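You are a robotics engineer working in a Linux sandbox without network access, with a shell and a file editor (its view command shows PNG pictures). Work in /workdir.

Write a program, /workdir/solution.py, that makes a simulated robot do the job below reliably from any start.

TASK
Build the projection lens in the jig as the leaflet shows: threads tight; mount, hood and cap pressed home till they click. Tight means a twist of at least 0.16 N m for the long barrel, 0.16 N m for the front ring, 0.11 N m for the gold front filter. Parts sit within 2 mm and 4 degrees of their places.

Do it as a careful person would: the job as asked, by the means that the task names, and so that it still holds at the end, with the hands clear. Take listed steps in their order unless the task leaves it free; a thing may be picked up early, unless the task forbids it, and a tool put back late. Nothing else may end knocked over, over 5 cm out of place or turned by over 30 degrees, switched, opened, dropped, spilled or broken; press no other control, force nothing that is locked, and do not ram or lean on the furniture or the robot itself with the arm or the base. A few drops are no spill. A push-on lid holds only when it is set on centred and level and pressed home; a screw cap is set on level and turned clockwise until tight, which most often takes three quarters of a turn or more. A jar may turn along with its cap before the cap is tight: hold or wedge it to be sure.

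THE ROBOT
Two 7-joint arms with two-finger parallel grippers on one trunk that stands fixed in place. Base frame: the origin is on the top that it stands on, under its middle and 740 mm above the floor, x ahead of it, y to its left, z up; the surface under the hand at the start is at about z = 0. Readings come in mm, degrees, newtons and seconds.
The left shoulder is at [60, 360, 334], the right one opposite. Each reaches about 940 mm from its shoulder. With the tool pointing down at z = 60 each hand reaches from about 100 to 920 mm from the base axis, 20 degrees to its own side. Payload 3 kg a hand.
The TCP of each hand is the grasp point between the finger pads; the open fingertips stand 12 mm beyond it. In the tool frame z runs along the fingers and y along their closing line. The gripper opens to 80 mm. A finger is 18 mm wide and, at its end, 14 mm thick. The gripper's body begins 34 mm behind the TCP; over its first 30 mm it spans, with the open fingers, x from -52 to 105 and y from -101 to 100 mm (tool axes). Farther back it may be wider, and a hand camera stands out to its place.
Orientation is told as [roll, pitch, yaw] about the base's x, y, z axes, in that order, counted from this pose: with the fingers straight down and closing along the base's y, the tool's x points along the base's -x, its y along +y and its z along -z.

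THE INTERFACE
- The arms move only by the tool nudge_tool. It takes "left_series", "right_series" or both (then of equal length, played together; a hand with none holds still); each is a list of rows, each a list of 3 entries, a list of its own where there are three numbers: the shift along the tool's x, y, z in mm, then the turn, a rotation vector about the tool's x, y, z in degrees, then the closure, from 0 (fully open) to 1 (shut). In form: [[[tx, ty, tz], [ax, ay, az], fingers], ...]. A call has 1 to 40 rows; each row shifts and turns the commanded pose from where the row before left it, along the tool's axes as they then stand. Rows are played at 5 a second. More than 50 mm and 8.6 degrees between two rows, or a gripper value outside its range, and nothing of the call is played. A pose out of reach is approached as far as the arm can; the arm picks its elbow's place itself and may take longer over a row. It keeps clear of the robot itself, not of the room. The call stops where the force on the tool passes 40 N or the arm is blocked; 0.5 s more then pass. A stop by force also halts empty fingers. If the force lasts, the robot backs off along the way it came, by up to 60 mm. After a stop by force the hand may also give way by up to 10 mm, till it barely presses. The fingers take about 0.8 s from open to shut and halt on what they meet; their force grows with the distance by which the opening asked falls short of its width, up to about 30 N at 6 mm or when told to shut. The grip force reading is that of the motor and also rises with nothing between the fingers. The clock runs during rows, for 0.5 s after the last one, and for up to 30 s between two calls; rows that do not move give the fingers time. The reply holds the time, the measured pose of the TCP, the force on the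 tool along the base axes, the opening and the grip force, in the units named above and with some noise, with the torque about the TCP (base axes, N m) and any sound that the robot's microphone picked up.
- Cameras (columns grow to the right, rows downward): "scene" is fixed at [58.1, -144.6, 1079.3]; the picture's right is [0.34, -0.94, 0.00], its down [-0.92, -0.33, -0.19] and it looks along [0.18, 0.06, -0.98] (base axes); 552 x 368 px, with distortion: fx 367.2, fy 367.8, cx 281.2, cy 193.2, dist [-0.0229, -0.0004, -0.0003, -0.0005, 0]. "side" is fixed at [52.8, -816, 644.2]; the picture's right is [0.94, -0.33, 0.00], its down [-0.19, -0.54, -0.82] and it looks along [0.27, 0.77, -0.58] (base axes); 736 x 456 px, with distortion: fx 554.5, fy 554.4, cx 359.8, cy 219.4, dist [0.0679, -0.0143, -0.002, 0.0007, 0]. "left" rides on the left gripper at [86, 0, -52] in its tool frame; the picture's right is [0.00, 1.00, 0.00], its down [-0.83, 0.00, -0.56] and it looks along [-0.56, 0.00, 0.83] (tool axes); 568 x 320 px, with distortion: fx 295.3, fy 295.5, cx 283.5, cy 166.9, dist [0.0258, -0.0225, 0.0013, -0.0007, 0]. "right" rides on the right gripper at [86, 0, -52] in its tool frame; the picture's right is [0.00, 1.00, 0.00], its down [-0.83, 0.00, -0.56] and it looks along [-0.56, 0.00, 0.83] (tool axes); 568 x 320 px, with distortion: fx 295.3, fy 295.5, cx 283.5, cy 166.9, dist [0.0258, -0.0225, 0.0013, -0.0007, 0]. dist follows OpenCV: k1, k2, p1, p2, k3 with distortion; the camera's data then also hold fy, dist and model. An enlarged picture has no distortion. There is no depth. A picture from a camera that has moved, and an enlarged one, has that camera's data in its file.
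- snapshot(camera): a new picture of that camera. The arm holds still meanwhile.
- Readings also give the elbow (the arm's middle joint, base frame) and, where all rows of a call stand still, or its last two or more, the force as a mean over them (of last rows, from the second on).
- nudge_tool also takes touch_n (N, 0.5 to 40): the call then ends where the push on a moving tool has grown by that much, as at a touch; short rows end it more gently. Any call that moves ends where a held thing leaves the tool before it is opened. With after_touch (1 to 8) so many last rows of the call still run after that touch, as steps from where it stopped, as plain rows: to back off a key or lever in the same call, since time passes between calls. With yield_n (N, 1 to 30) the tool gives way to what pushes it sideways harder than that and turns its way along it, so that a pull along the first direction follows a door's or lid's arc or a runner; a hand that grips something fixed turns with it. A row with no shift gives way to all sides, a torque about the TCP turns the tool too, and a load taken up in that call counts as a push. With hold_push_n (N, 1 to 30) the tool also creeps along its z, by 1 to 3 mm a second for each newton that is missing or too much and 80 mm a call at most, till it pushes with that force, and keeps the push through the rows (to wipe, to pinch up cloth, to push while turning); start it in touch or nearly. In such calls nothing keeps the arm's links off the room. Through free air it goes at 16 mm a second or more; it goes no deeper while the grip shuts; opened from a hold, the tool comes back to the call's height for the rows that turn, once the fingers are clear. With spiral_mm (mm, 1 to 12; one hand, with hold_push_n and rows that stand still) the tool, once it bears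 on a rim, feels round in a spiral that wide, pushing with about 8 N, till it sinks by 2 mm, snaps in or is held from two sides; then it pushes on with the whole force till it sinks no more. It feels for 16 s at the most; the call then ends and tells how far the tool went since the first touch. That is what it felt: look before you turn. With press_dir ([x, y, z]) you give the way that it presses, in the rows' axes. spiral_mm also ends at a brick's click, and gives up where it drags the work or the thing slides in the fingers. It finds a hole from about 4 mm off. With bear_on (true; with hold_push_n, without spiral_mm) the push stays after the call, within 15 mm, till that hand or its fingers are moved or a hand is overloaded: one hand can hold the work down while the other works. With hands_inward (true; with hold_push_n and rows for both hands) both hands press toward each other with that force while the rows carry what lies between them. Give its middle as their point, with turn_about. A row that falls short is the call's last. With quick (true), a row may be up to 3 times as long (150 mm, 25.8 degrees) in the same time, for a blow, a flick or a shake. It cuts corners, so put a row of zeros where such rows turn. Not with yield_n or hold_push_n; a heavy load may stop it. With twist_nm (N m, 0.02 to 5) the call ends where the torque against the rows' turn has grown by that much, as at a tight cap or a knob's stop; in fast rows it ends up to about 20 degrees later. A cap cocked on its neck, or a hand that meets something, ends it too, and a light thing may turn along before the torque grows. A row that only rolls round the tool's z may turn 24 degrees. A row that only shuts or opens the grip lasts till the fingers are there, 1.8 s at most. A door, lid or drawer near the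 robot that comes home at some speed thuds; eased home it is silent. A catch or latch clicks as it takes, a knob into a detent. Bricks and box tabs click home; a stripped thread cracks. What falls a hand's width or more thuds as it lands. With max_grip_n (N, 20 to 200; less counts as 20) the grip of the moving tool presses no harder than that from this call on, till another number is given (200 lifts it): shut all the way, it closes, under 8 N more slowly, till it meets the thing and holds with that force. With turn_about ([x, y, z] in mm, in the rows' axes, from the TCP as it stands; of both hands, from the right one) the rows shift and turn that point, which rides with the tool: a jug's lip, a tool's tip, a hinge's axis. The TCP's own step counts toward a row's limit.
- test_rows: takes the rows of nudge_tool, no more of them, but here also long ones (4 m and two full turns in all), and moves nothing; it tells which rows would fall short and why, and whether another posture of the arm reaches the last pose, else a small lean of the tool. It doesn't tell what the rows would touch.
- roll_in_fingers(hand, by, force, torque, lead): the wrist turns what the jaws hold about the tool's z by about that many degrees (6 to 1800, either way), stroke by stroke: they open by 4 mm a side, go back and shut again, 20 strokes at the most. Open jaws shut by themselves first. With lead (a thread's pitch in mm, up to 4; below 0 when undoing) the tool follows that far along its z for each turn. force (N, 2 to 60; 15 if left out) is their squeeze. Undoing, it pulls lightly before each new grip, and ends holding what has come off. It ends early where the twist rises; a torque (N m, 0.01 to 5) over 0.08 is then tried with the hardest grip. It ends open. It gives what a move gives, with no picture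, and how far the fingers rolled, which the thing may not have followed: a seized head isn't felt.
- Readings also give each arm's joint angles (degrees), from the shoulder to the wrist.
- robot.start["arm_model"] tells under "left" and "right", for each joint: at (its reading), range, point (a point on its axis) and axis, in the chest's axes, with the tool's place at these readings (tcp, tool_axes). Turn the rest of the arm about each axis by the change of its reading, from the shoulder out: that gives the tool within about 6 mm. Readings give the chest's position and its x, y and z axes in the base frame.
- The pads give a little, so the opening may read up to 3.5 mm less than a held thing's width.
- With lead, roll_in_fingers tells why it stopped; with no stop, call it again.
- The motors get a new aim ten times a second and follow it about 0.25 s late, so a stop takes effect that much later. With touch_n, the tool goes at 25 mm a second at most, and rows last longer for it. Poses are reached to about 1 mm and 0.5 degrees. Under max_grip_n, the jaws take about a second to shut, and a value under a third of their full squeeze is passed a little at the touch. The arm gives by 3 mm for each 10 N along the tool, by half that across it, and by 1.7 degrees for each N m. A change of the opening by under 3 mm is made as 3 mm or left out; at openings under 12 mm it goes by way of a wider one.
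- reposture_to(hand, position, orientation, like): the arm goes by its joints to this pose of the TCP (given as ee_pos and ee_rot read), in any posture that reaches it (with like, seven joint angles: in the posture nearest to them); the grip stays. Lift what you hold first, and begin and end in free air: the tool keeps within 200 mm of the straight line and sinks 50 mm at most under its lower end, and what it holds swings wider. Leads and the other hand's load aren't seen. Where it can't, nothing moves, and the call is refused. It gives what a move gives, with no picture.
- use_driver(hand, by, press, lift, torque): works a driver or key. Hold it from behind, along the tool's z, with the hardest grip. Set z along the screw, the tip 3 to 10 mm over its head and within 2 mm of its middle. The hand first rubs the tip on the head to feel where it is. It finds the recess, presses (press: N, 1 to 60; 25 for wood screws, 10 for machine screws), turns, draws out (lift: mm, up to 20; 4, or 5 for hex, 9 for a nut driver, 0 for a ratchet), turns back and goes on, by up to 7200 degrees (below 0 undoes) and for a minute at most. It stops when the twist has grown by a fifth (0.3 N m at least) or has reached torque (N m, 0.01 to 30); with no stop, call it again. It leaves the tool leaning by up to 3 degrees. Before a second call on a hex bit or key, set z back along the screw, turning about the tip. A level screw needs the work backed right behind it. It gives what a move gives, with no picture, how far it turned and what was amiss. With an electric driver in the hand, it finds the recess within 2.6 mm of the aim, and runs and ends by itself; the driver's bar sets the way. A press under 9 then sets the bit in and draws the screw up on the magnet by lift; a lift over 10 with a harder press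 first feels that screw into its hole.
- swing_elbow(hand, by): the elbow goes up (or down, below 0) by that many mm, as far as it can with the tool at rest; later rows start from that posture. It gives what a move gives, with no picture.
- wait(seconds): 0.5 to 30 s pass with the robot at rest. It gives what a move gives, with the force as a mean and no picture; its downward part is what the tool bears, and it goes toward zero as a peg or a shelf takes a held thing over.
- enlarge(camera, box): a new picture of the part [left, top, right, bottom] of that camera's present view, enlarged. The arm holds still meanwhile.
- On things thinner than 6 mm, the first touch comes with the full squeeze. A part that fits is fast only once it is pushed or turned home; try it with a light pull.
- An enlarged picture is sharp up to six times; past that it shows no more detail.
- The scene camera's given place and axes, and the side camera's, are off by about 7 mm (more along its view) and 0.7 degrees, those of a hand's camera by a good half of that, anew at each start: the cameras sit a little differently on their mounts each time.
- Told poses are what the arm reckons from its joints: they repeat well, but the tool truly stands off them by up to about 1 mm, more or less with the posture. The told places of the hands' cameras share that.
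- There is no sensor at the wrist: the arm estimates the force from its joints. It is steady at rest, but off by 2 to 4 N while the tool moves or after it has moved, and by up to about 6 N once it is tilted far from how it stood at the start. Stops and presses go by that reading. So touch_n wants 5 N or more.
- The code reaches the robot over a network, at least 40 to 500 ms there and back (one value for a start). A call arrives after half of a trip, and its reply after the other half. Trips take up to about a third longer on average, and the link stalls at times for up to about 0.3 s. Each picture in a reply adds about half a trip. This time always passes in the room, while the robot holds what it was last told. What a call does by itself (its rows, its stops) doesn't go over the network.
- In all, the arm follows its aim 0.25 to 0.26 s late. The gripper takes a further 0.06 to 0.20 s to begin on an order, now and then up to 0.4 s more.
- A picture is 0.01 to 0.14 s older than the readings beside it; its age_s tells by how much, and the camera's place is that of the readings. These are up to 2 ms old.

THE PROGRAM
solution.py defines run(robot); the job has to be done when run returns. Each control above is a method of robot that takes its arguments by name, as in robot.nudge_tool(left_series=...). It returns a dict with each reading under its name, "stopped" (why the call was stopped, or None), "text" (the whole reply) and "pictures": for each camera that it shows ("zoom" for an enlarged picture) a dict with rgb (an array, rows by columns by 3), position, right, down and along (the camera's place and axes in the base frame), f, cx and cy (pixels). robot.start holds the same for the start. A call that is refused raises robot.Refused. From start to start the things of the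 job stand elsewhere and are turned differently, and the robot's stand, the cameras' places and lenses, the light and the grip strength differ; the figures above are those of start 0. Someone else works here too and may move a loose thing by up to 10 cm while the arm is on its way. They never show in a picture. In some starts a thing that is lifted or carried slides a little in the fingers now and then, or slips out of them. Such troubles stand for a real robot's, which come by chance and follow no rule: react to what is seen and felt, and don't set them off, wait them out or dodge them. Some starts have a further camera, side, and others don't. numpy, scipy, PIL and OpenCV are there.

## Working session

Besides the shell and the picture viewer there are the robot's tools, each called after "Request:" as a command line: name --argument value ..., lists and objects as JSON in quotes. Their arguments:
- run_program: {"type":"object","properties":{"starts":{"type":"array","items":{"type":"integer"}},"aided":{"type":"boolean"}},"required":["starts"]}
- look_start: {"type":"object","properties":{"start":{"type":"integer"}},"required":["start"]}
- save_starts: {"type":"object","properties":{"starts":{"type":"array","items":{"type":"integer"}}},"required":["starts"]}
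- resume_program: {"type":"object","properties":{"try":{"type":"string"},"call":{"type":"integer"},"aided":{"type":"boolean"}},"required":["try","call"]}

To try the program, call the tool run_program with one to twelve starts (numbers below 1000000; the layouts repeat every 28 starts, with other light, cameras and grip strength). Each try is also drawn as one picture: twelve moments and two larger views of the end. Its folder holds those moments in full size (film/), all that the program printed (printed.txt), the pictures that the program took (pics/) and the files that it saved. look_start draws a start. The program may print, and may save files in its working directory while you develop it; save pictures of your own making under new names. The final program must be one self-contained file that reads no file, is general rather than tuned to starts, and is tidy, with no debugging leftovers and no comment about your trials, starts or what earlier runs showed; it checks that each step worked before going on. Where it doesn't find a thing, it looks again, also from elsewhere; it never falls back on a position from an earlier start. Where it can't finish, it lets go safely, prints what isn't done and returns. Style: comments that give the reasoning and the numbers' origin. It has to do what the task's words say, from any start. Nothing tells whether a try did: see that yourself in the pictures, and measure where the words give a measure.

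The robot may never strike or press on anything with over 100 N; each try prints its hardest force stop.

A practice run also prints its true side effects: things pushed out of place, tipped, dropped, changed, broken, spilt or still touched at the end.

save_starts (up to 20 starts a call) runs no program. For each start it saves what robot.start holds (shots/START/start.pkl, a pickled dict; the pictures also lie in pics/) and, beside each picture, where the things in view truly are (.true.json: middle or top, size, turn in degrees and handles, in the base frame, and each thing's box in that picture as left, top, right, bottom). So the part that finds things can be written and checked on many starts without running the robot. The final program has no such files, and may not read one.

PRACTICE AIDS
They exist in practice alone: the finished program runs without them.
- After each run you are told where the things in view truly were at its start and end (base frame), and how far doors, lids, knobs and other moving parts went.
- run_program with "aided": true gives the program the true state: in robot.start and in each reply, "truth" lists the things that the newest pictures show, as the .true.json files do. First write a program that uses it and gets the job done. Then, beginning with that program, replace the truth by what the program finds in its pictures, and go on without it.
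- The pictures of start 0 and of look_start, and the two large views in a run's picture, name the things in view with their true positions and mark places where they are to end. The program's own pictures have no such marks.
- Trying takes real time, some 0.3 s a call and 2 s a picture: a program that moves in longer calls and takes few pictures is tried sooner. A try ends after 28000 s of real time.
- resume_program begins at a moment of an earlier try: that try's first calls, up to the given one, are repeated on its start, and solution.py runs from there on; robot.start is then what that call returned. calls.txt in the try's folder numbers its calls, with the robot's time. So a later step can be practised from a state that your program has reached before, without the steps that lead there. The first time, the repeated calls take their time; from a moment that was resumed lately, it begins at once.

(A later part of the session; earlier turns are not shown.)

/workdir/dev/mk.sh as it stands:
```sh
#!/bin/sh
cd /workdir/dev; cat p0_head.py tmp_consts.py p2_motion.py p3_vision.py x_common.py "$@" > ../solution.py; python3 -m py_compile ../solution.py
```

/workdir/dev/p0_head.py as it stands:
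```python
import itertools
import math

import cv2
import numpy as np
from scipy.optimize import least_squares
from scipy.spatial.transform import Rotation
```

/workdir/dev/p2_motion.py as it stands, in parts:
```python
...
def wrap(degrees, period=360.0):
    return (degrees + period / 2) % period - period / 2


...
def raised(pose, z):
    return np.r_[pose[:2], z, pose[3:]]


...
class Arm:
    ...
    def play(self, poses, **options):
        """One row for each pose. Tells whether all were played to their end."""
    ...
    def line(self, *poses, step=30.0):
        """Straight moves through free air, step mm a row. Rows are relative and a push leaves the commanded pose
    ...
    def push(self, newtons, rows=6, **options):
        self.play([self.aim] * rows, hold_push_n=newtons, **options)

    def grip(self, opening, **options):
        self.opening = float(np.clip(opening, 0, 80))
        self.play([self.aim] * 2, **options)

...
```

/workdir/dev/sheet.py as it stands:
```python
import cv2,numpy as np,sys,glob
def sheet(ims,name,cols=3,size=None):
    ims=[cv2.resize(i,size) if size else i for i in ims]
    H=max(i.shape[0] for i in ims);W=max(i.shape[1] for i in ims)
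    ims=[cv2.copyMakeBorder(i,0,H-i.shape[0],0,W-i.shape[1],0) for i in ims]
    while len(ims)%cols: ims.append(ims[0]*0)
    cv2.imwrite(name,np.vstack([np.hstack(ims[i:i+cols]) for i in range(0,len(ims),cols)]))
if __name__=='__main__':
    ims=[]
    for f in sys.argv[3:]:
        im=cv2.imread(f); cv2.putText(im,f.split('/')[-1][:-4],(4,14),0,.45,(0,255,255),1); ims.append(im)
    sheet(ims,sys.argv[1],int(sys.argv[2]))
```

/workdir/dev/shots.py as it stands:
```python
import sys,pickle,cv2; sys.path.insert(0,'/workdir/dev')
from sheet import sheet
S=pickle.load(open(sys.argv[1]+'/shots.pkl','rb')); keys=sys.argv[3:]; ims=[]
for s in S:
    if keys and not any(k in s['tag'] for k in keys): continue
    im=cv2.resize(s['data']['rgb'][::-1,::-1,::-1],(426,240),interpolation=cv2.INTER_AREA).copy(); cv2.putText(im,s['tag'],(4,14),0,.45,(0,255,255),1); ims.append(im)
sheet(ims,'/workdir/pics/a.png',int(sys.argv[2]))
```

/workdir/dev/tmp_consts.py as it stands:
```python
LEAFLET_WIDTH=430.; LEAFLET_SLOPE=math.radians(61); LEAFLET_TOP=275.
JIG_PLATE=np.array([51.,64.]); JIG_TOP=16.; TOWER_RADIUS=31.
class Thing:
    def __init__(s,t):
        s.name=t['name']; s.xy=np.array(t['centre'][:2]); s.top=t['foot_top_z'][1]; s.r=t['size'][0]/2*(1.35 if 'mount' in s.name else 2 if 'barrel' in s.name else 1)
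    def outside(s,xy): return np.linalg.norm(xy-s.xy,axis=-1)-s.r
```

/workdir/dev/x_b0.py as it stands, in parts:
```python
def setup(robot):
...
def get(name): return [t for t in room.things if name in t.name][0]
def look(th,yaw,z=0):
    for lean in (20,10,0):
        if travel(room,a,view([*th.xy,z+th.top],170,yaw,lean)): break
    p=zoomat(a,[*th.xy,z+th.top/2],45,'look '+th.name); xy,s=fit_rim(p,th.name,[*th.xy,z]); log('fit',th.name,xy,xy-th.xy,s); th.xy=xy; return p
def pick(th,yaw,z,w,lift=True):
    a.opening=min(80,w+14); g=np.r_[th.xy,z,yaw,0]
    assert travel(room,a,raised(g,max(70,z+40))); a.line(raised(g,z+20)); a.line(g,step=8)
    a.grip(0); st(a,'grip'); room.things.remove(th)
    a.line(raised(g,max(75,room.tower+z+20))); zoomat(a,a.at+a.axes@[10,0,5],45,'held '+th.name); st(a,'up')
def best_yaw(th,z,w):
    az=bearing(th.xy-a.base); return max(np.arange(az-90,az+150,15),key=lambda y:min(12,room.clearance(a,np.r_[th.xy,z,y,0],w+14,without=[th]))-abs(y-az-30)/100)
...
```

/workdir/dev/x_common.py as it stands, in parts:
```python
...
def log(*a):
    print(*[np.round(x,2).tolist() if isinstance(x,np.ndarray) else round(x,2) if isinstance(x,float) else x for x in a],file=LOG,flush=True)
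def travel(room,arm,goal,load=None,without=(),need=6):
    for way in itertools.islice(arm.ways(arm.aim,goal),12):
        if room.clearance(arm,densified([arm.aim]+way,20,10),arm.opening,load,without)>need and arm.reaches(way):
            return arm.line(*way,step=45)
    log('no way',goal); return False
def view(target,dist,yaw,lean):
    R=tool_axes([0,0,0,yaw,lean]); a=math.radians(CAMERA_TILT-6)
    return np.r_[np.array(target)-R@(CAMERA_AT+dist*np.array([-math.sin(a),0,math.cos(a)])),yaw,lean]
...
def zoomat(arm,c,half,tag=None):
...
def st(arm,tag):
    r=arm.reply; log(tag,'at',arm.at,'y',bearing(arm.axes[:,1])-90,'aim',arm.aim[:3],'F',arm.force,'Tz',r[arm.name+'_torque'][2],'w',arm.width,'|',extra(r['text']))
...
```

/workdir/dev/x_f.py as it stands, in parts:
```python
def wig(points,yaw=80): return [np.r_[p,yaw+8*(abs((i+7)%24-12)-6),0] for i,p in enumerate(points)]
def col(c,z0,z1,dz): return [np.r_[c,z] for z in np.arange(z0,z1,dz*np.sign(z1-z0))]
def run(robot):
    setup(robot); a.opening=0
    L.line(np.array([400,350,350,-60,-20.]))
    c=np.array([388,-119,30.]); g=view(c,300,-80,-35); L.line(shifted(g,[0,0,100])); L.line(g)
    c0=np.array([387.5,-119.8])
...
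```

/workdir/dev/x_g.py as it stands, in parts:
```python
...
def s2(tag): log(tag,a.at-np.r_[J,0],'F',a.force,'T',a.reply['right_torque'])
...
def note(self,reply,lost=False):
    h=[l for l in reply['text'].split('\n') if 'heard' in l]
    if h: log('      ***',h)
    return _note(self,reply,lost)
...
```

```bash
cd /workdir
python3 - <<'E'
s=open('dev/x_g.py').read()
s=s[:s.index('def run')]+'''def wig(points,yaw=80): return [np.r_[p,yaw+8*(abs((i+7)%24-12)-6),0] for i,p in enumerate(points)]
def cw(points,yaw): return [np.r_[p,yaw-8*(i+1),0] for i,p in enumerate(points)]
def col(c,z0,z1,dz): return [np.r_[c,z] for z in np.arange(z0,z1,dz*np.sign(z1-z0))]
def tz(tag,name,z):
    p=zoomat(L,[*J,z],55,tag); log('     ',[(t['name'][:8],t['centre'],t['foot_top_z'],t['yaw'],t['tilt']) for t in p.truth if name in t['name']])
'''
open('dev/x_g0.py','w').write(s)
E
cat > dev/x_h.py <<'E'
def run(robot):
    setup(robot); a.opening=0
    for n in ('mount','gold lens','spacer','red lens','stop','green','spacer','blue','barrel'): room.things.remove(get(n))
    room.tower=113; K=J+[.5,.2]
    a.push(8,6); s2('relief'); a.grip(62); s2('open'); a.line(raised(a.aim,140))
    L.line(view([388,-119,90.],330,-80,-45))
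    for name,z,w in (('aperture ring',14,54),('orange',13.5,54),('focus',40,56)):
        th=get(name); yaw=best_yaw(th,z,w); look(th,yaw); pick(th,yaw,z,w)
        g=np.r_[K,112.5+z+4,80,0]; assert travel(room,a,raised(g,g[2]+20)); a.line(g)
        ok=a.play(wig(col(K,g[2]-1,g[2]-14,1.)+col(K,g[2]-14,81,2.)),touch_n=5); st(a,'down '+name); tz('low '+name,name,70)
        a.grip(w+8); tz('let go '+name,name,70); a.line(raised(a.aim,140))
    for name,z,w in (('front ring',17,54),):
        th=get(name); yaw=best_yaw(th,z,w); look(th,yaw); pick(th,yaw,z,w)
        g=np.r_[K,112.5+z+4,200,0]; assert travel(room,a,raised(g,g[2]+20)); a.line(g)
        ok=a.play(cw(col(K,g[2]-1,g[2]-22,1.),200),touch_n=5); st(a,'down '+name); tz('low '+name,name,110)
        a.grip(w+8); tz('let go '+name,name,110)
E
dev/mk.sh x_b0.py x_g0.py x_h.py
```

```text
(no output)
```

Request:
resume_program --try "029_start33" --call 359 --aided true

```text
start 33: the program ran to its end; ended at 692 s after 75 calls; force stops 0; side effects: none; picture: runs/030_start33/film.png
truly, at the start (base frame, mm): gold lens cell middle [229.0, -87.0, 8.0], turned -90.0 degrees; spacer ring middle [562.0, 160.0, 7.0], turned 148.0 degrees; red lens cell middle [430.0, 59.0, 8.0], turned 163.0 degrees; aperture stop middle [375.0, -4.0, 7.0], turned 90.0 degrees; green lens cell middle [523.0, 35.0, 8.0], turned 75.0 degrees; spacer ring middle [349.0, 310.0, 7.0], turned -61.0 degrees; blue lens cell middle [191.0, -150.0, 8.0], turned -160.0 degrees; aperture ring middle [520.0, -321.0, 8.0], turned 0.0 degrees; orange trim ring middle [269.0, -203.0, 6.0], turned -150.0 degrees; ribbed focus ring middle [503.0, -149.0, 22.0], turned -88.0 degrees; square lens mount middle [314.0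, 176.0, 10.0], turned -9.0 degrees; long barrel middle [550.0, -536.0, 25.0], turned -131.0 degrees; front ring middle [451.0, -503.0, 10.0], turned -92.0 degrees; gold front filter middle [285.0, -371.0, 7.0], turned -166.0 degrees; lens hood middle [432.0, -339.0, 14.0], turned 39.0 degrees; white lens cap middle [328.0, -467.0, 8.0], turned -133.0 degrees
truly, at the end (base frame, mm): blue lens cell middle [389.0, -119.0, 99.0], turned -170.0 degrees; aperture ring middle [390.0, -119.0, 35.0], turned 25.0 degrees; orange trim ring middle [390.0, -120.0, 49.0], turned -176.0 degrees; ribbed focus ring middle [390.0, -119.0, 76.0], turned -15.0 degrees; square lens mount middle [390.0, -120.0, 20.0], turned 0.0 degrees; long barrel middle [390.0, -120.0, 65.0], turned -57.0 degrees; front ring middle [390.0, -120.0, 112.0], turned -24.0 degrees; gold front filter middle [285.0, -371.0, 7.0], turned -166.0 degrees; lens hood middle [432.0, -339.0, 14.0], turned 39.0 degrees; white lens cap middle [328.0, -467.0, 8.0], turned -133.0 degrees; lens leaflet middle [667.0, -108.0, 133.0], turned -90.0 degrees
```

```bash
cd /workdir && D=$(ls -d runs/* | tail -1); cut -c1-260 $D/log.txt | grep -v '^left_\|^right_\|^chest\|^up\|^fit'; tail -1 $D/calls.txt; python3 dev/shots.py $D 4 low let held
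```

```text
      *** ['heard: snap']
      *** ['heard: snap']
relief [1.4, 0.6, 94.5] F [0.9, 3.7, 4.0] T [-0.02, -0.02, 0.07]
open [-0.3, -0.5, 91.6] F [2.2, 0.7, -0.3] T [0.0, 0.26, 0.2]
no way [551.83, -298.84, 105.98, 34.85, 20.0]
grip at [518.7, -320.5, 13.9] y 34.6 aim [518.67, -320.48, 13.73] F [0.9, 0.4, -1.3] Tz 0.1 w 53.2 | 
      *** ['heard: pop']
down aperture ring at [388.9, -119.8, 121.1] y 60.2 aim [388.9, -119.8, 121.1] F [0.8, 1.6, -0.3] Tz 0.07 w 53.2 | heard: pop / stopped in row 11 (right hand): TOUCH
      [('aperture', [390.0, -120.0, 115.0], [107.0, 123.0], 26.0, 0)]
      [('aperture', [390.0, -120.0, 35.0], [27.0, 43.0], 26.0, 0)]
no way [284.22, -167.33, 100.98, 66.9, 20.0]
grip at [267.2, -202.9, 12.9] y 66.6 aim [267.11, -202.82, 13.33] F [1.3, 2.0, 0.4] Tz 0.18 w 53.2 | 
down orange at [388.4, -119.2, 81.4] y 40.1 aim [388.8, -119.2, 82.0] F [1.0, 1.4, -0.7] Tz 0.1 w 53.2 | 
      [('orange t', [390.0, -120.0, 75.0], [69.0, 80.0], -176.0, 0)]
      [('orange t', [390.0, -120.0, 49.0], [43.0, 54.0], -176.0, 0)]
grip at [502.2, -147.1, 40.0] y 25.5 aim [502.18, -147.0, 39.93] F [2.0, 1.1, 1.7] Tz 0.2 w 55.3 | 
down focus at [389.6, -119.2, 94.3] y -258.1 aim [389.6, -119.2, 94.3] F [-0.3, 1.9, 0.9] Tz -0.11 w 55.2 | stopped in row 40 (right hand): TOUCH
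      [('ribbed f', [390.0, -119.0, 76.0], [54.0, 98.0], -14.0, 0)]
      [('ribbed f', [390.0, -119.0, 76.0], [54.0, 98.0], -15.0, 0)]
grip at [451.4, -501.7, 17.0] y 9.8 aim [450.99, -501.88, 16.87] F [-0.8, 0.1, 1.4] Tz 0.02 w 53.8 | 
down front ring at [389.2, -119.2, 118.7] y 77.3 aim [389.2, -119.2, 118.7] F [2.1, 1.8, 0.2] Tz 0.09 w 53.8 | stopped in row 17 (right hand): TOUCH
      [('front ri', [390.0, -120.0, 112.0], [102.0, 123.0], -24.0, 0)]
      [('front ri', [390.0, -120.0, 112.0], [102.0, 123.0], -24.0, 0)]
434 692.0 s enlarge
```

View /workdir/pics/a.png

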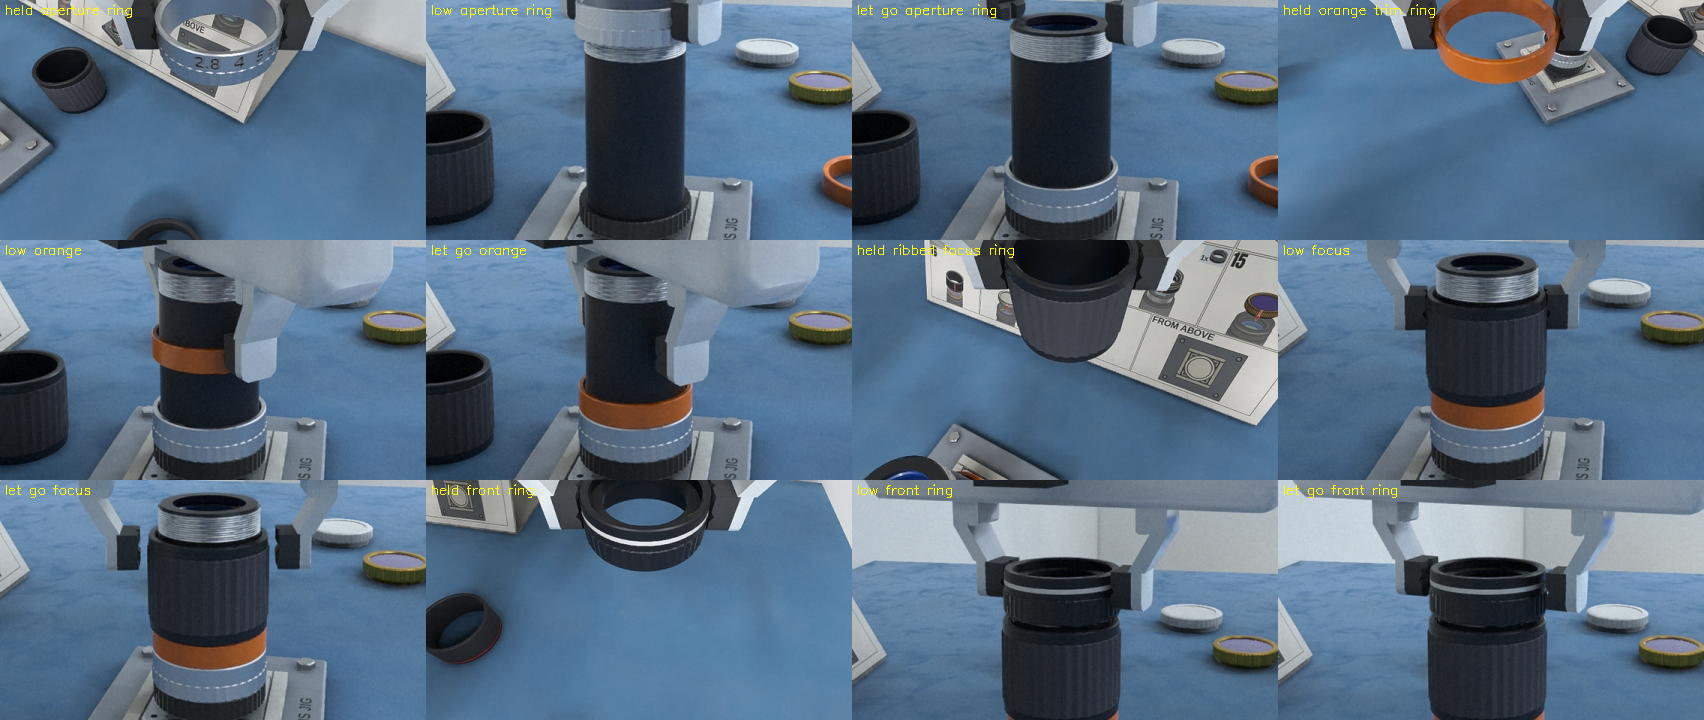

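```bash
cd /workdir
cat > dev/x_h.py <<'E'
def roll(name,z,torque,n=8):
    for i in range(n):
        r=a.note(a.robot.roll_in_fingers(hand='right',by=180,force=6,torque=torque,lead=1.),lost=True); a.opening=a.width; st(a,'roll'); tz('rolled '+name,name,z)
        if r['stopped'] and 'come off' not in r['stopped']: break
def run(robot):
    setup(robot); a.opening=62
    for n in ('mount','gold lens','spacer','red lens','stop','green','spacer','blue','barrel','aperture ring','orange','focus','front ring'): room.things.remove(get(n))
    room.tower=123; K=J+[.5,.2]
    roll('front ring',110,.22); a.opening=70; a.line(raised(a.aim,160)); a.aim[3]=wrap(a.aim[3])
    for name,z,w in (('filter',15,52),):
        th=get(name); yaw=best_yaw(th,z,w); look(th,yaw); pick(th,yaw,z,w)
        g=np.r_[K,122+z+4,200,0]; assert travel(room,a,raised(g,g[2]+20)); a.line(g); tz('hover '+name,name,125)
        ok=a.play(cw(col(K,g[2]-1,g[2]-22,1.),200),touch_n=5); st(a,'down '+name); tz('low '+name,name,120)
        a.grip(w+8); roll(name,120,.17); a.opening=70; a.line(raised(a.aim,170)); a.aim[3]=wrap(a.aim[3])
E
dev/mk.sh x_b0.py x_g0.py x_h.py
```

```text
(no output)
```

Request:
resume_program --try "030_start33" --call 434 --aided true

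```text
start 33: the program crashed; ended at 749 s after 11 calls; force stops 0; side effects: pl blue is still touched; pl barrel is still touched; picture: runs/031_start33/film.png
truly, at the start (base frame, mm): gold lens cell middle [229.0, -87.0, 8.0], turned -90.0 degrees; spacer ring middle [562.0, 160.0, 7.0], turned 148.0 degrees; red lens cell middle [430.0, 59.0, 8.0], turned 163.0 degrees; aperture stop middle [375.0, -4.0, 7.0], turned 90.0 degrees; green lens cell middle [523.0, 35.0, 8.0], turned 75.0 degrees; spacer ring middle [349.0, 310.0, 7.0], turned -61.0 degrees; blue lens cell middle [191.0, -150.0, 8.0], turned -160.0 degrees; aperture ring middle [520.0, -321.0, 8.0], turned 0.0 degrees; orange trim ring middle [269.0, -203.0, 6.0], turned -150.0 degrees; ribbed focus ring middle [503.0, -149.0, 22.0], turned -88.0 degrees; square lens mount middle [314.0, 176.0, 10.0], turned -9.0 degrees; long barrel middle [550.0, -536.0, 25.0], turned -131.0 degrees; front ring middle [451.0, -503.0, 10.0], turned -92.0 degrees; gold front filter middle [285.0, -371.0, 7.0], turned -166.0 degrees; lens hood middle [432.0, -339.0, 14.0], turned 39.0 degrees; white lens cap middle [328.0, -467.0, 8.0], turned -133.0 degrees
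truly, at the end (base frame, mm): blue lens cell middle [325.0, -355.0, 101.0], turned 159.0 degrees; aperture ring middle [308.0, -364.0, 40.0], turned 32.0 degrees; orange trim ring middle [312.0, -362.0, 53.0], turned -169.0 degrees; ribbed focus ring middle [319.0, -358.0, 79.0], turned -13.0 degrees; square lens mount middle [304.0, -367.0, 26.0], turned 7.0 degrees; long barrel middle [316.0, -360.0, 68.0], turned -51.0 degrees; front ring middle [467.0, -501.0, 10.0], turned -93.0 degrees; gold front filter middle [284.0, -371.0, 7.0], turned -166.0 degrees; lens hood middle [432.0, -339.0, 14.0], turned 39.0 degrees; white lens cap middle [328.0, -467.0, 8.0], turned -133.0 degrees; lens leaflet middle [667.0, -108.0, 133.0], turned -90.0 degrees
Traceback (most recent call last):
  File "solution.py", line 438, in run
    th=get(name); yaw=best_yaw(th,z,w); look(th,yaw); pick(th,yaw,z,w)
                                                      ~~~~^^^^^^^^^^^^
  File "solution.py", line 406, in pick
    assert travel(room,a,raised(g,max(70,z+40))); a.line(raised(g,z+20)); a.line(g,step=8)
           ~~~~~~^^^^^^^^^^^^^^^^^^^^^^^^^^^^^^^
AssertionError
```

```bash
cd /workdir && D=$(ls -d runs/* | tail -1); cut -c1-260 $D/log.txt | grep -v '^left_\|^right_\|^chest\|^up\|^fit'; tail -1 $D/calls.txt
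```

```text
      *** ['heard: pop']
roll at [389.8, -119.1, 120.4] y 45.0 aim [389.8, -119.1, 120.4] F [-0.4, 1.5, 1.2] Tz 0.13 w 2.3 | heard: pop / stopped: the force on the tool changed by as much as was asked; the commanded pose is now the measured one / fingers rolled: 0.0 / strokes: 0
      [('front ri', [467.0, -501.0, 10.0], [0.0, 21.0], -93.0, 0)]
no way [282.67, -370.58, 70.0, 27.2, 0.0]
445 748.6 s test_rows
```

```bash
cd /workdir; ls dev runs | head -100; cat dev/mk.sh; cat dev/p0_head.py dev/tmp_consts.py dev/p2_motion.py
```

```text
dev:
base0.py
hard.txt
mk.sh
p0_head.py
p2_motion.py
p3_vision.py
sheet.py
shots.py
tmp_consts.py
vis0.py
x_a.py
x_b.py
x_b0.py
x_c.py
x_common.py
x_d.py
x_e.py
x_f.py
x_g.py
x_g0.py
x_h.py

runs:
003_start0
004_start0
005_start0
006_start0
007_start0
008_start0
009_start0
010_start28
010_start33
010_start34
011_start33
012_start33
013_start33
014_start33
015_start33
016_start33
017_start33
018_start33
019_start33
020_start33
021_start33
022_start33
023_start33
024_start33
025_start33
026_start33
027_start33
028_start33
029_start33
030_start33
031_start33
#!/bin/sh
cd /workdir/dev; cat p0_head.py tmp_consts.py p2_motion.py p3_vision.py x_common.py "$@" > ../solution.py; python3 -m py_compile ../solution.py
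import itertools
import math

import cv2
import numpy as np
from scipy.optimize import least_squares
from scipy.spatial.transform import Rotation

LEAFLET_WIDTH=430.; LEAFLET_SLOPE=math.radians(61); LEAFLET_TOP=275.
JIG_PLATE=np.array([51.,64.]); JIG_TOP=16.; TOWER_RADIUS=31.
class Thing:
    def __init__(s,t):
        s.name=t['name']; s.xy=np.array(t['centre'][:2]); s.top=t['foot_top_z'][1]; s.r=t['size'][0]/2*(1.35 if 'mount' in s.name else 2 if 'barrel' in s.name else 1)
    def outside(s,xy): return np.linalg.norm(xy-s.xy,axis=-1)-s.r

# --------------------------------------------------------------------------- poses

# A pose is (x, y, z, yaw, lean). The lean is a turn about the fingers' closing line; a positive
# one raises the camera, and at 34 degrees the camera looks straight down.
FINGERS_DOWN = np.diag([-1.0, 1.0, -1.0])
CAMERA_AT = np.array([86.0, 0.0, -52.0])
CAMERA_TILT = 34.2
TIP = 12.0                      # the fingertips stand this far beyond the TCP


class Trouble(Exception):
    """A step that did not go as it should."""


def unit(degrees):
    return np.array([math.cos(math.radians(degrees)), math.sin(math.radians(degrees))])


def bearing(v):
    return math.degrees(math.atan2(v[1], v[0]))


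def wrap(degrees, period=360.0):
    return (degrees + period / 2) % period - period / 2


def tool_axes(pose):
    angles = np.asarray(pose)[..., [4, 3]]
    return Rotation.from_euler("yz", angles, degrees=True).as_matrix() @ FINGERS_DOWN


def shifted(pose, by):
    out = np.array(pose, float)
    out[:len(by)] += by
    return out


def backed(pose, mm):
    """The pose drawn back along the fingers."""
    return shifted(pose, -mm * tool_axes(pose)[:, 2])


def raised(pose, z):
    return np.r_[pose[:2], z, pose[3:]]


def between(a, b, mm, degrees):
    """Poses from a (left out) to b, at most so far apart."""
    n = max(1, math.ceil(np.linalg.norm(b[:3] - a[:3]) / mm), math.ceil(np.linalg.norm(b[3:] - a[3:]) / degrees))
    return [a + (b - a) * (i + 1) / n for i in range(n)]


def densified(poses, mm, degrees):
    return [p for a, b in zip(poses, poses[1:]) for p in between(a, b, mm, degrees)]


# --------------------------------------------------------------------------- the room

def box_points(xs, ys, zs, step):
    """Points on the faces of a box."""
    axes = [np.linspace(lo, hi, max(2, math.ceil(abs(hi - lo) / step) + 1)) for lo, hi in (xs, ys, zs)]
    grid = np.stack(np.meshgrid(*axes, indexing="ij"), -1).reshape(-1, 3)
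    return grid[((grid == [xs[0], ys[0], zs[0]]) | (grid == [xs[1], ys[1], zs[1]])).any(1)]


# The palm and the camera fill the span that the robot's description gives for the gripper's body.
PALM = np.vstack([box_points((-45, 45), (-101, 101), (-34, -44), 18), box_points((-52, 52), (-101, 101), (-45, -105), 30),
                  box_points((45, 106), (-24, 24), (-34, -80), 22)])


def finger_points(opening):
    """A finger is 18 mm wide and 14 mm thick at its end; it thickens toward the palm."""
    one = np.vstack([box_points((-9, 9), (0, 14), (TIP, -10), 9), box_points((-11, 11), (0, 26), (-16, -34), 13)])
    one[:, 1] += opening / 2
    return np.vstack([one, one * [1, -1, 1]])


def solid_distance(across, up):
    """Distance to a solid, given the distances outside its outline and above its top."""
    return np.hypot(np.maximum(across, 0), np.maximum(up, 0)) + np.minimum(np.maximum(across, up), 0)


class Room:
    """What the arms must keep clear of. The robot itself only keeps clear of its own body."""

    def __init__(self):
        self.wall = None            # x of the table's far edge
        self.leaflet = None         # x, y of the middle of its foot, and its yaw
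        self.jig = None             # x, y and yaw
        self.tower = 0.0            # top of what stands in the jig
        self.things = []

    def distance(self, points, without=()):
        """Distance from each point to the nearest thing that stands on the table."""
        xy, z = points[..., :2], points[..., 2]
        d = self.wall - xy[..., 0]
        local = (xy - self.leaflet[:2]) @ np.array([unit(self.leaflet[2]), unit(self.leaflet[2] + 90)]).T
        face = np.maximum(z * math.cos(LEAFLET_SLOPE) - local[..., 0] * math.sin(LEAFLET_SLOPE), z - LEAFLET_TOP)
        d = np.minimum(d, solid_distance(abs(local[..., 1]) - LEAFLET_WIDTH / 2, face))
        if "jig" not in without:
            local = abs((xy - self.jig[:2]) @ np.array([unit(self.jig[2]), unit(self.jig[2] + 90)]).T) - JIG_PLATE
            d = np.minimum(d, solid_distance(local.max(-1), z - JIG_TOP))
            d = np.minimum(d, solid_distance(np.linalg.norm(xy - self.jig[:2], axis=-1) - TOWER_RADIUS, z - self.tower))
        for thing in self.things:
            if thing not in without:
                d = np.minimum(d, solid_distance(thing.outside(xy), z - thing.top))
        return d

    def clearance(self, arm, poses, opening, load=None, without=()):
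        """Least room around the hand, the wrist and the load (points in the tool's frame) over these poses."""
        poses = np.atleast_2d(poses)
        axes = tool_axes(poses)
        local = np.vstack([PALM, finger_points(opening)] + ([] if load is None else [load]))
        points = poses[:, None, :3] + local @ axes.transpose(0, 2, 1)
        room = self.distance(points, without).min()
        # The wrist, as balls: its last joint lies 207 mm behind the TCP and 88 mm toward the shoulder.
        along = axes[:, :, 2]
        inward = np.r_[arm.base, 334.0] - poses[:, :3]
        inward -= along * (inward * along).sum(1, keepdims=True)
        inward /= np.linalg.norm(inward, axis=1, keepdims=True)
        side = np.cross(along, inward)
        balls = np.stack([poses[:, :3] - back * along + off * inward + out * side for back, off, out in
                          ((135, 0, 0), (207, 0, 0), (207, 88, 0), (207, 88, 60), (207, 88, -60))], 1)
        room = min(room, self.distance(balls, without).min() - 58, balls[..., 2].min() - 58)
        # Low grasps bring the palm within a few mm of the table on purpose; only contact counts there.
        return -1.0 if points[:, :len(PALM), 2].min() < 1.0 else room


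# --------------------------------------------------------------------------- one arm

class Arm:
    """Keeps track of the commanded pose and turns poses into rows."""

    def __init__(self, robot, name):
        self.robot, self.name = robot, name
        self.side = 1 if name == "left" else -1
        self.base = np.array(robot.start["arm_model"][name]["point"][0][:2]) + robot.start["chest position"][:2]
        self.opening = 80.0
        self.lens = np.zeros(6)     # how the camera truly sits on its mount; see Picture
        self.aim, self.aim_axes = np.zeros(5), FINGERS_DOWN
        self.note(robot.start, lost=True)

    def note(self, reply, lost=False):
        """Take in a reply. After a stop or a push the commanded pose is only known to be near the measured one."""
        self.reply = reply
        self.at = np.array(reply[self.name + "_ee_pos"], float)
        self.axes = Rotation.from_euler("xyz", reply[self.name + "_ee_rot"], degrees=True).as_matrix() @ FINGERS_DOWN
        self.force = np.array(reply[self.name + "_ft_force"], float)
        self.width = reply[self.name + "_grip_width"]
        if lost:
            self.follow(1.0)
            self.readings = 0
        return reply

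    def follow(self, share):
        """Move the belief about the commanded pose by that share toward the measured pose."""
        turn = Rotation.from_matrix(self.axes @ self.aim_axes.T).as_rotvec()
        self.aim_axes = axes = Rotation.from_rotvec(share * turn).as_matrix() @ self.aim_axes
        yaw = self.aim[3] + wrap(bearing(axes[:, 1]) - 90 - self.aim[3])
        lean = math.degrees(math.atan2(axes[2, 0], -axes[2, 2]))
        self.aim = np.r_[self.aim[:3] + share * (self.at - self.aim[:3]), yaw, lean]

    def rows(self, poses, start=None):
        at, axes = (self.aim[:3], self.aim_axes) if start is None else (start[:3], tool_axes(start))
        rows = []
        for pose in poses:
            new = tool_axes(pose)
            turn = Rotation.from_matrix(axes.T @ new).as_rotvec(degrees=True)
            rows.append([(axes.T @ (pose[:3] - at)).tolist(), turn.tolist(), 1 - self.opening / 80])
            at, axes = pose[:3], new
        return rows

    def play(self, poses, **options):
        """One row for each pose. Tells whether all were played to their end."""
        for i in range(0, len(poses), 40):
            part = poses[i:i + 40]
            reply = self.robot.nudge_tool(**{self.name + "_series": self.rows(part)}, **options)
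            self.aim, self.aim_axes = np.array(part[-1], float), tool_axes(part[-1])
            cut = bool(reply["stopped"]) or "out of reach" in reply["text"]
            self.note(reply, lost=cut or "hold_push_n" in options or "yield_n" in options)
            if cut:
                return False
        return True

    def line(self, *poses, step=30.0):
        """Straight moves through free air, step mm a row. Rows are relative and a push leaves the commanded pose
        up to 10 mm beyond the measured one, so each such move also serves to find out where the command stands."""
        done = self.play(densified([self.aim, *poses], step, 7.0))
        if done:
            self.readings = 1 if np.linalg.norm(self.at - self.aim[:3]) > 1.5 else self.readings + 1
            self.follow(1 / min(self.readings, 3))
        return done

    def feel(self, pose, touch=6.0):
        """Go slowly toward the pose; tells whether something was touched on the way."""
        return not self.play(between(self.aim, pose, 3.0, 3.0), touch_n=touch)

    def push(self, newtons, rows=6, **options):
        self.play([self.aim] * rows, hold_push_n=newtons, **options)

    def grip(self, opening, **options):
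        self.opening = float(np.clip(opening, 0, 80))
        self.play([self.aim] * 2, **options)

    def rest(self, seconds=0.5):
        return self.note(self.robot.wait(seconds=seconds))

    def reaches(self, poses, start=None):
        """Whether the robot can take the hand through these poses without meeting itself or a joint's end."""
        rows = self.rows(poses, start)
        return len(rows) <= 40 and "every row is in reach" in self.robot.test_rows(**{self.name + "_series": rows})["text"]

    def yaw_near(self, xy, yaw):
        """The same yaw, wound to the middle of the last joint's range, and how far off that middle it is.
        The joint runs 164 degrees either way from a yaw 45 degrees inward of the arm's own bearing."""
        middle = bearing(np.asarray(xy) - self.base) - 45 * self.side
        return middle + wrap(yaw - middle), abs(wrap(yaw - middle))

    def swing(self, a, b):
        """Poses from a to b on an arc around the arm's base, which a straight line might cut."""
        def polar(p):
            return np.r_[np.linalg.norm(p[:2] - self.base), bearing(p[:2] - self.base), p[2:]]
        n = max(1, math.ceil(np.linalg.norm(b[:2] - a[:2]) / 120), math.ceil(abs(b[3] - a[3]) / 90))
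        steps = [polar(a) + (polar(b) - polar(a)) * (i + 1) / n for i in range(n)]
        return [np.r_[self.base + s[0] * unit(s[1]), s[2:]] for s in steps]

    def ways(self, a, b):
        """Ways from a to b, the plainest first: higher and higher, turning on the way, before or after it."""
        def roomy(p, z):
            # The elbow folds up fully when the hand is within about 300 mm of the base.
            out = p[:2] - self.base
            return np.r_[self.base + out * max(1, 340 / np.linalg.norm(out)), z, p[3:]]
        low = max(a[2], b[2])
        for z in [low] + [z for z in (110, 160, 220, 290, 360) if z > low + 20]:
            up, over = roomy(a, z), roomy(b, z)
            yield [up] + self.swing(up, over) + [b]
            if abs(a[3] - b[3]) + abs(a[4] - b[4]) > 20:
                hub = (up + over) / 2
                hub[0] = max(hub[0], 340)
                before, after = np.r_[hub[:3], a[3:]], np.r_[hub[:3], b[3:]]
                yield [up] + self.swing(up, before) + self.swing(before, after) + self.swing(after, over) + [b]
```

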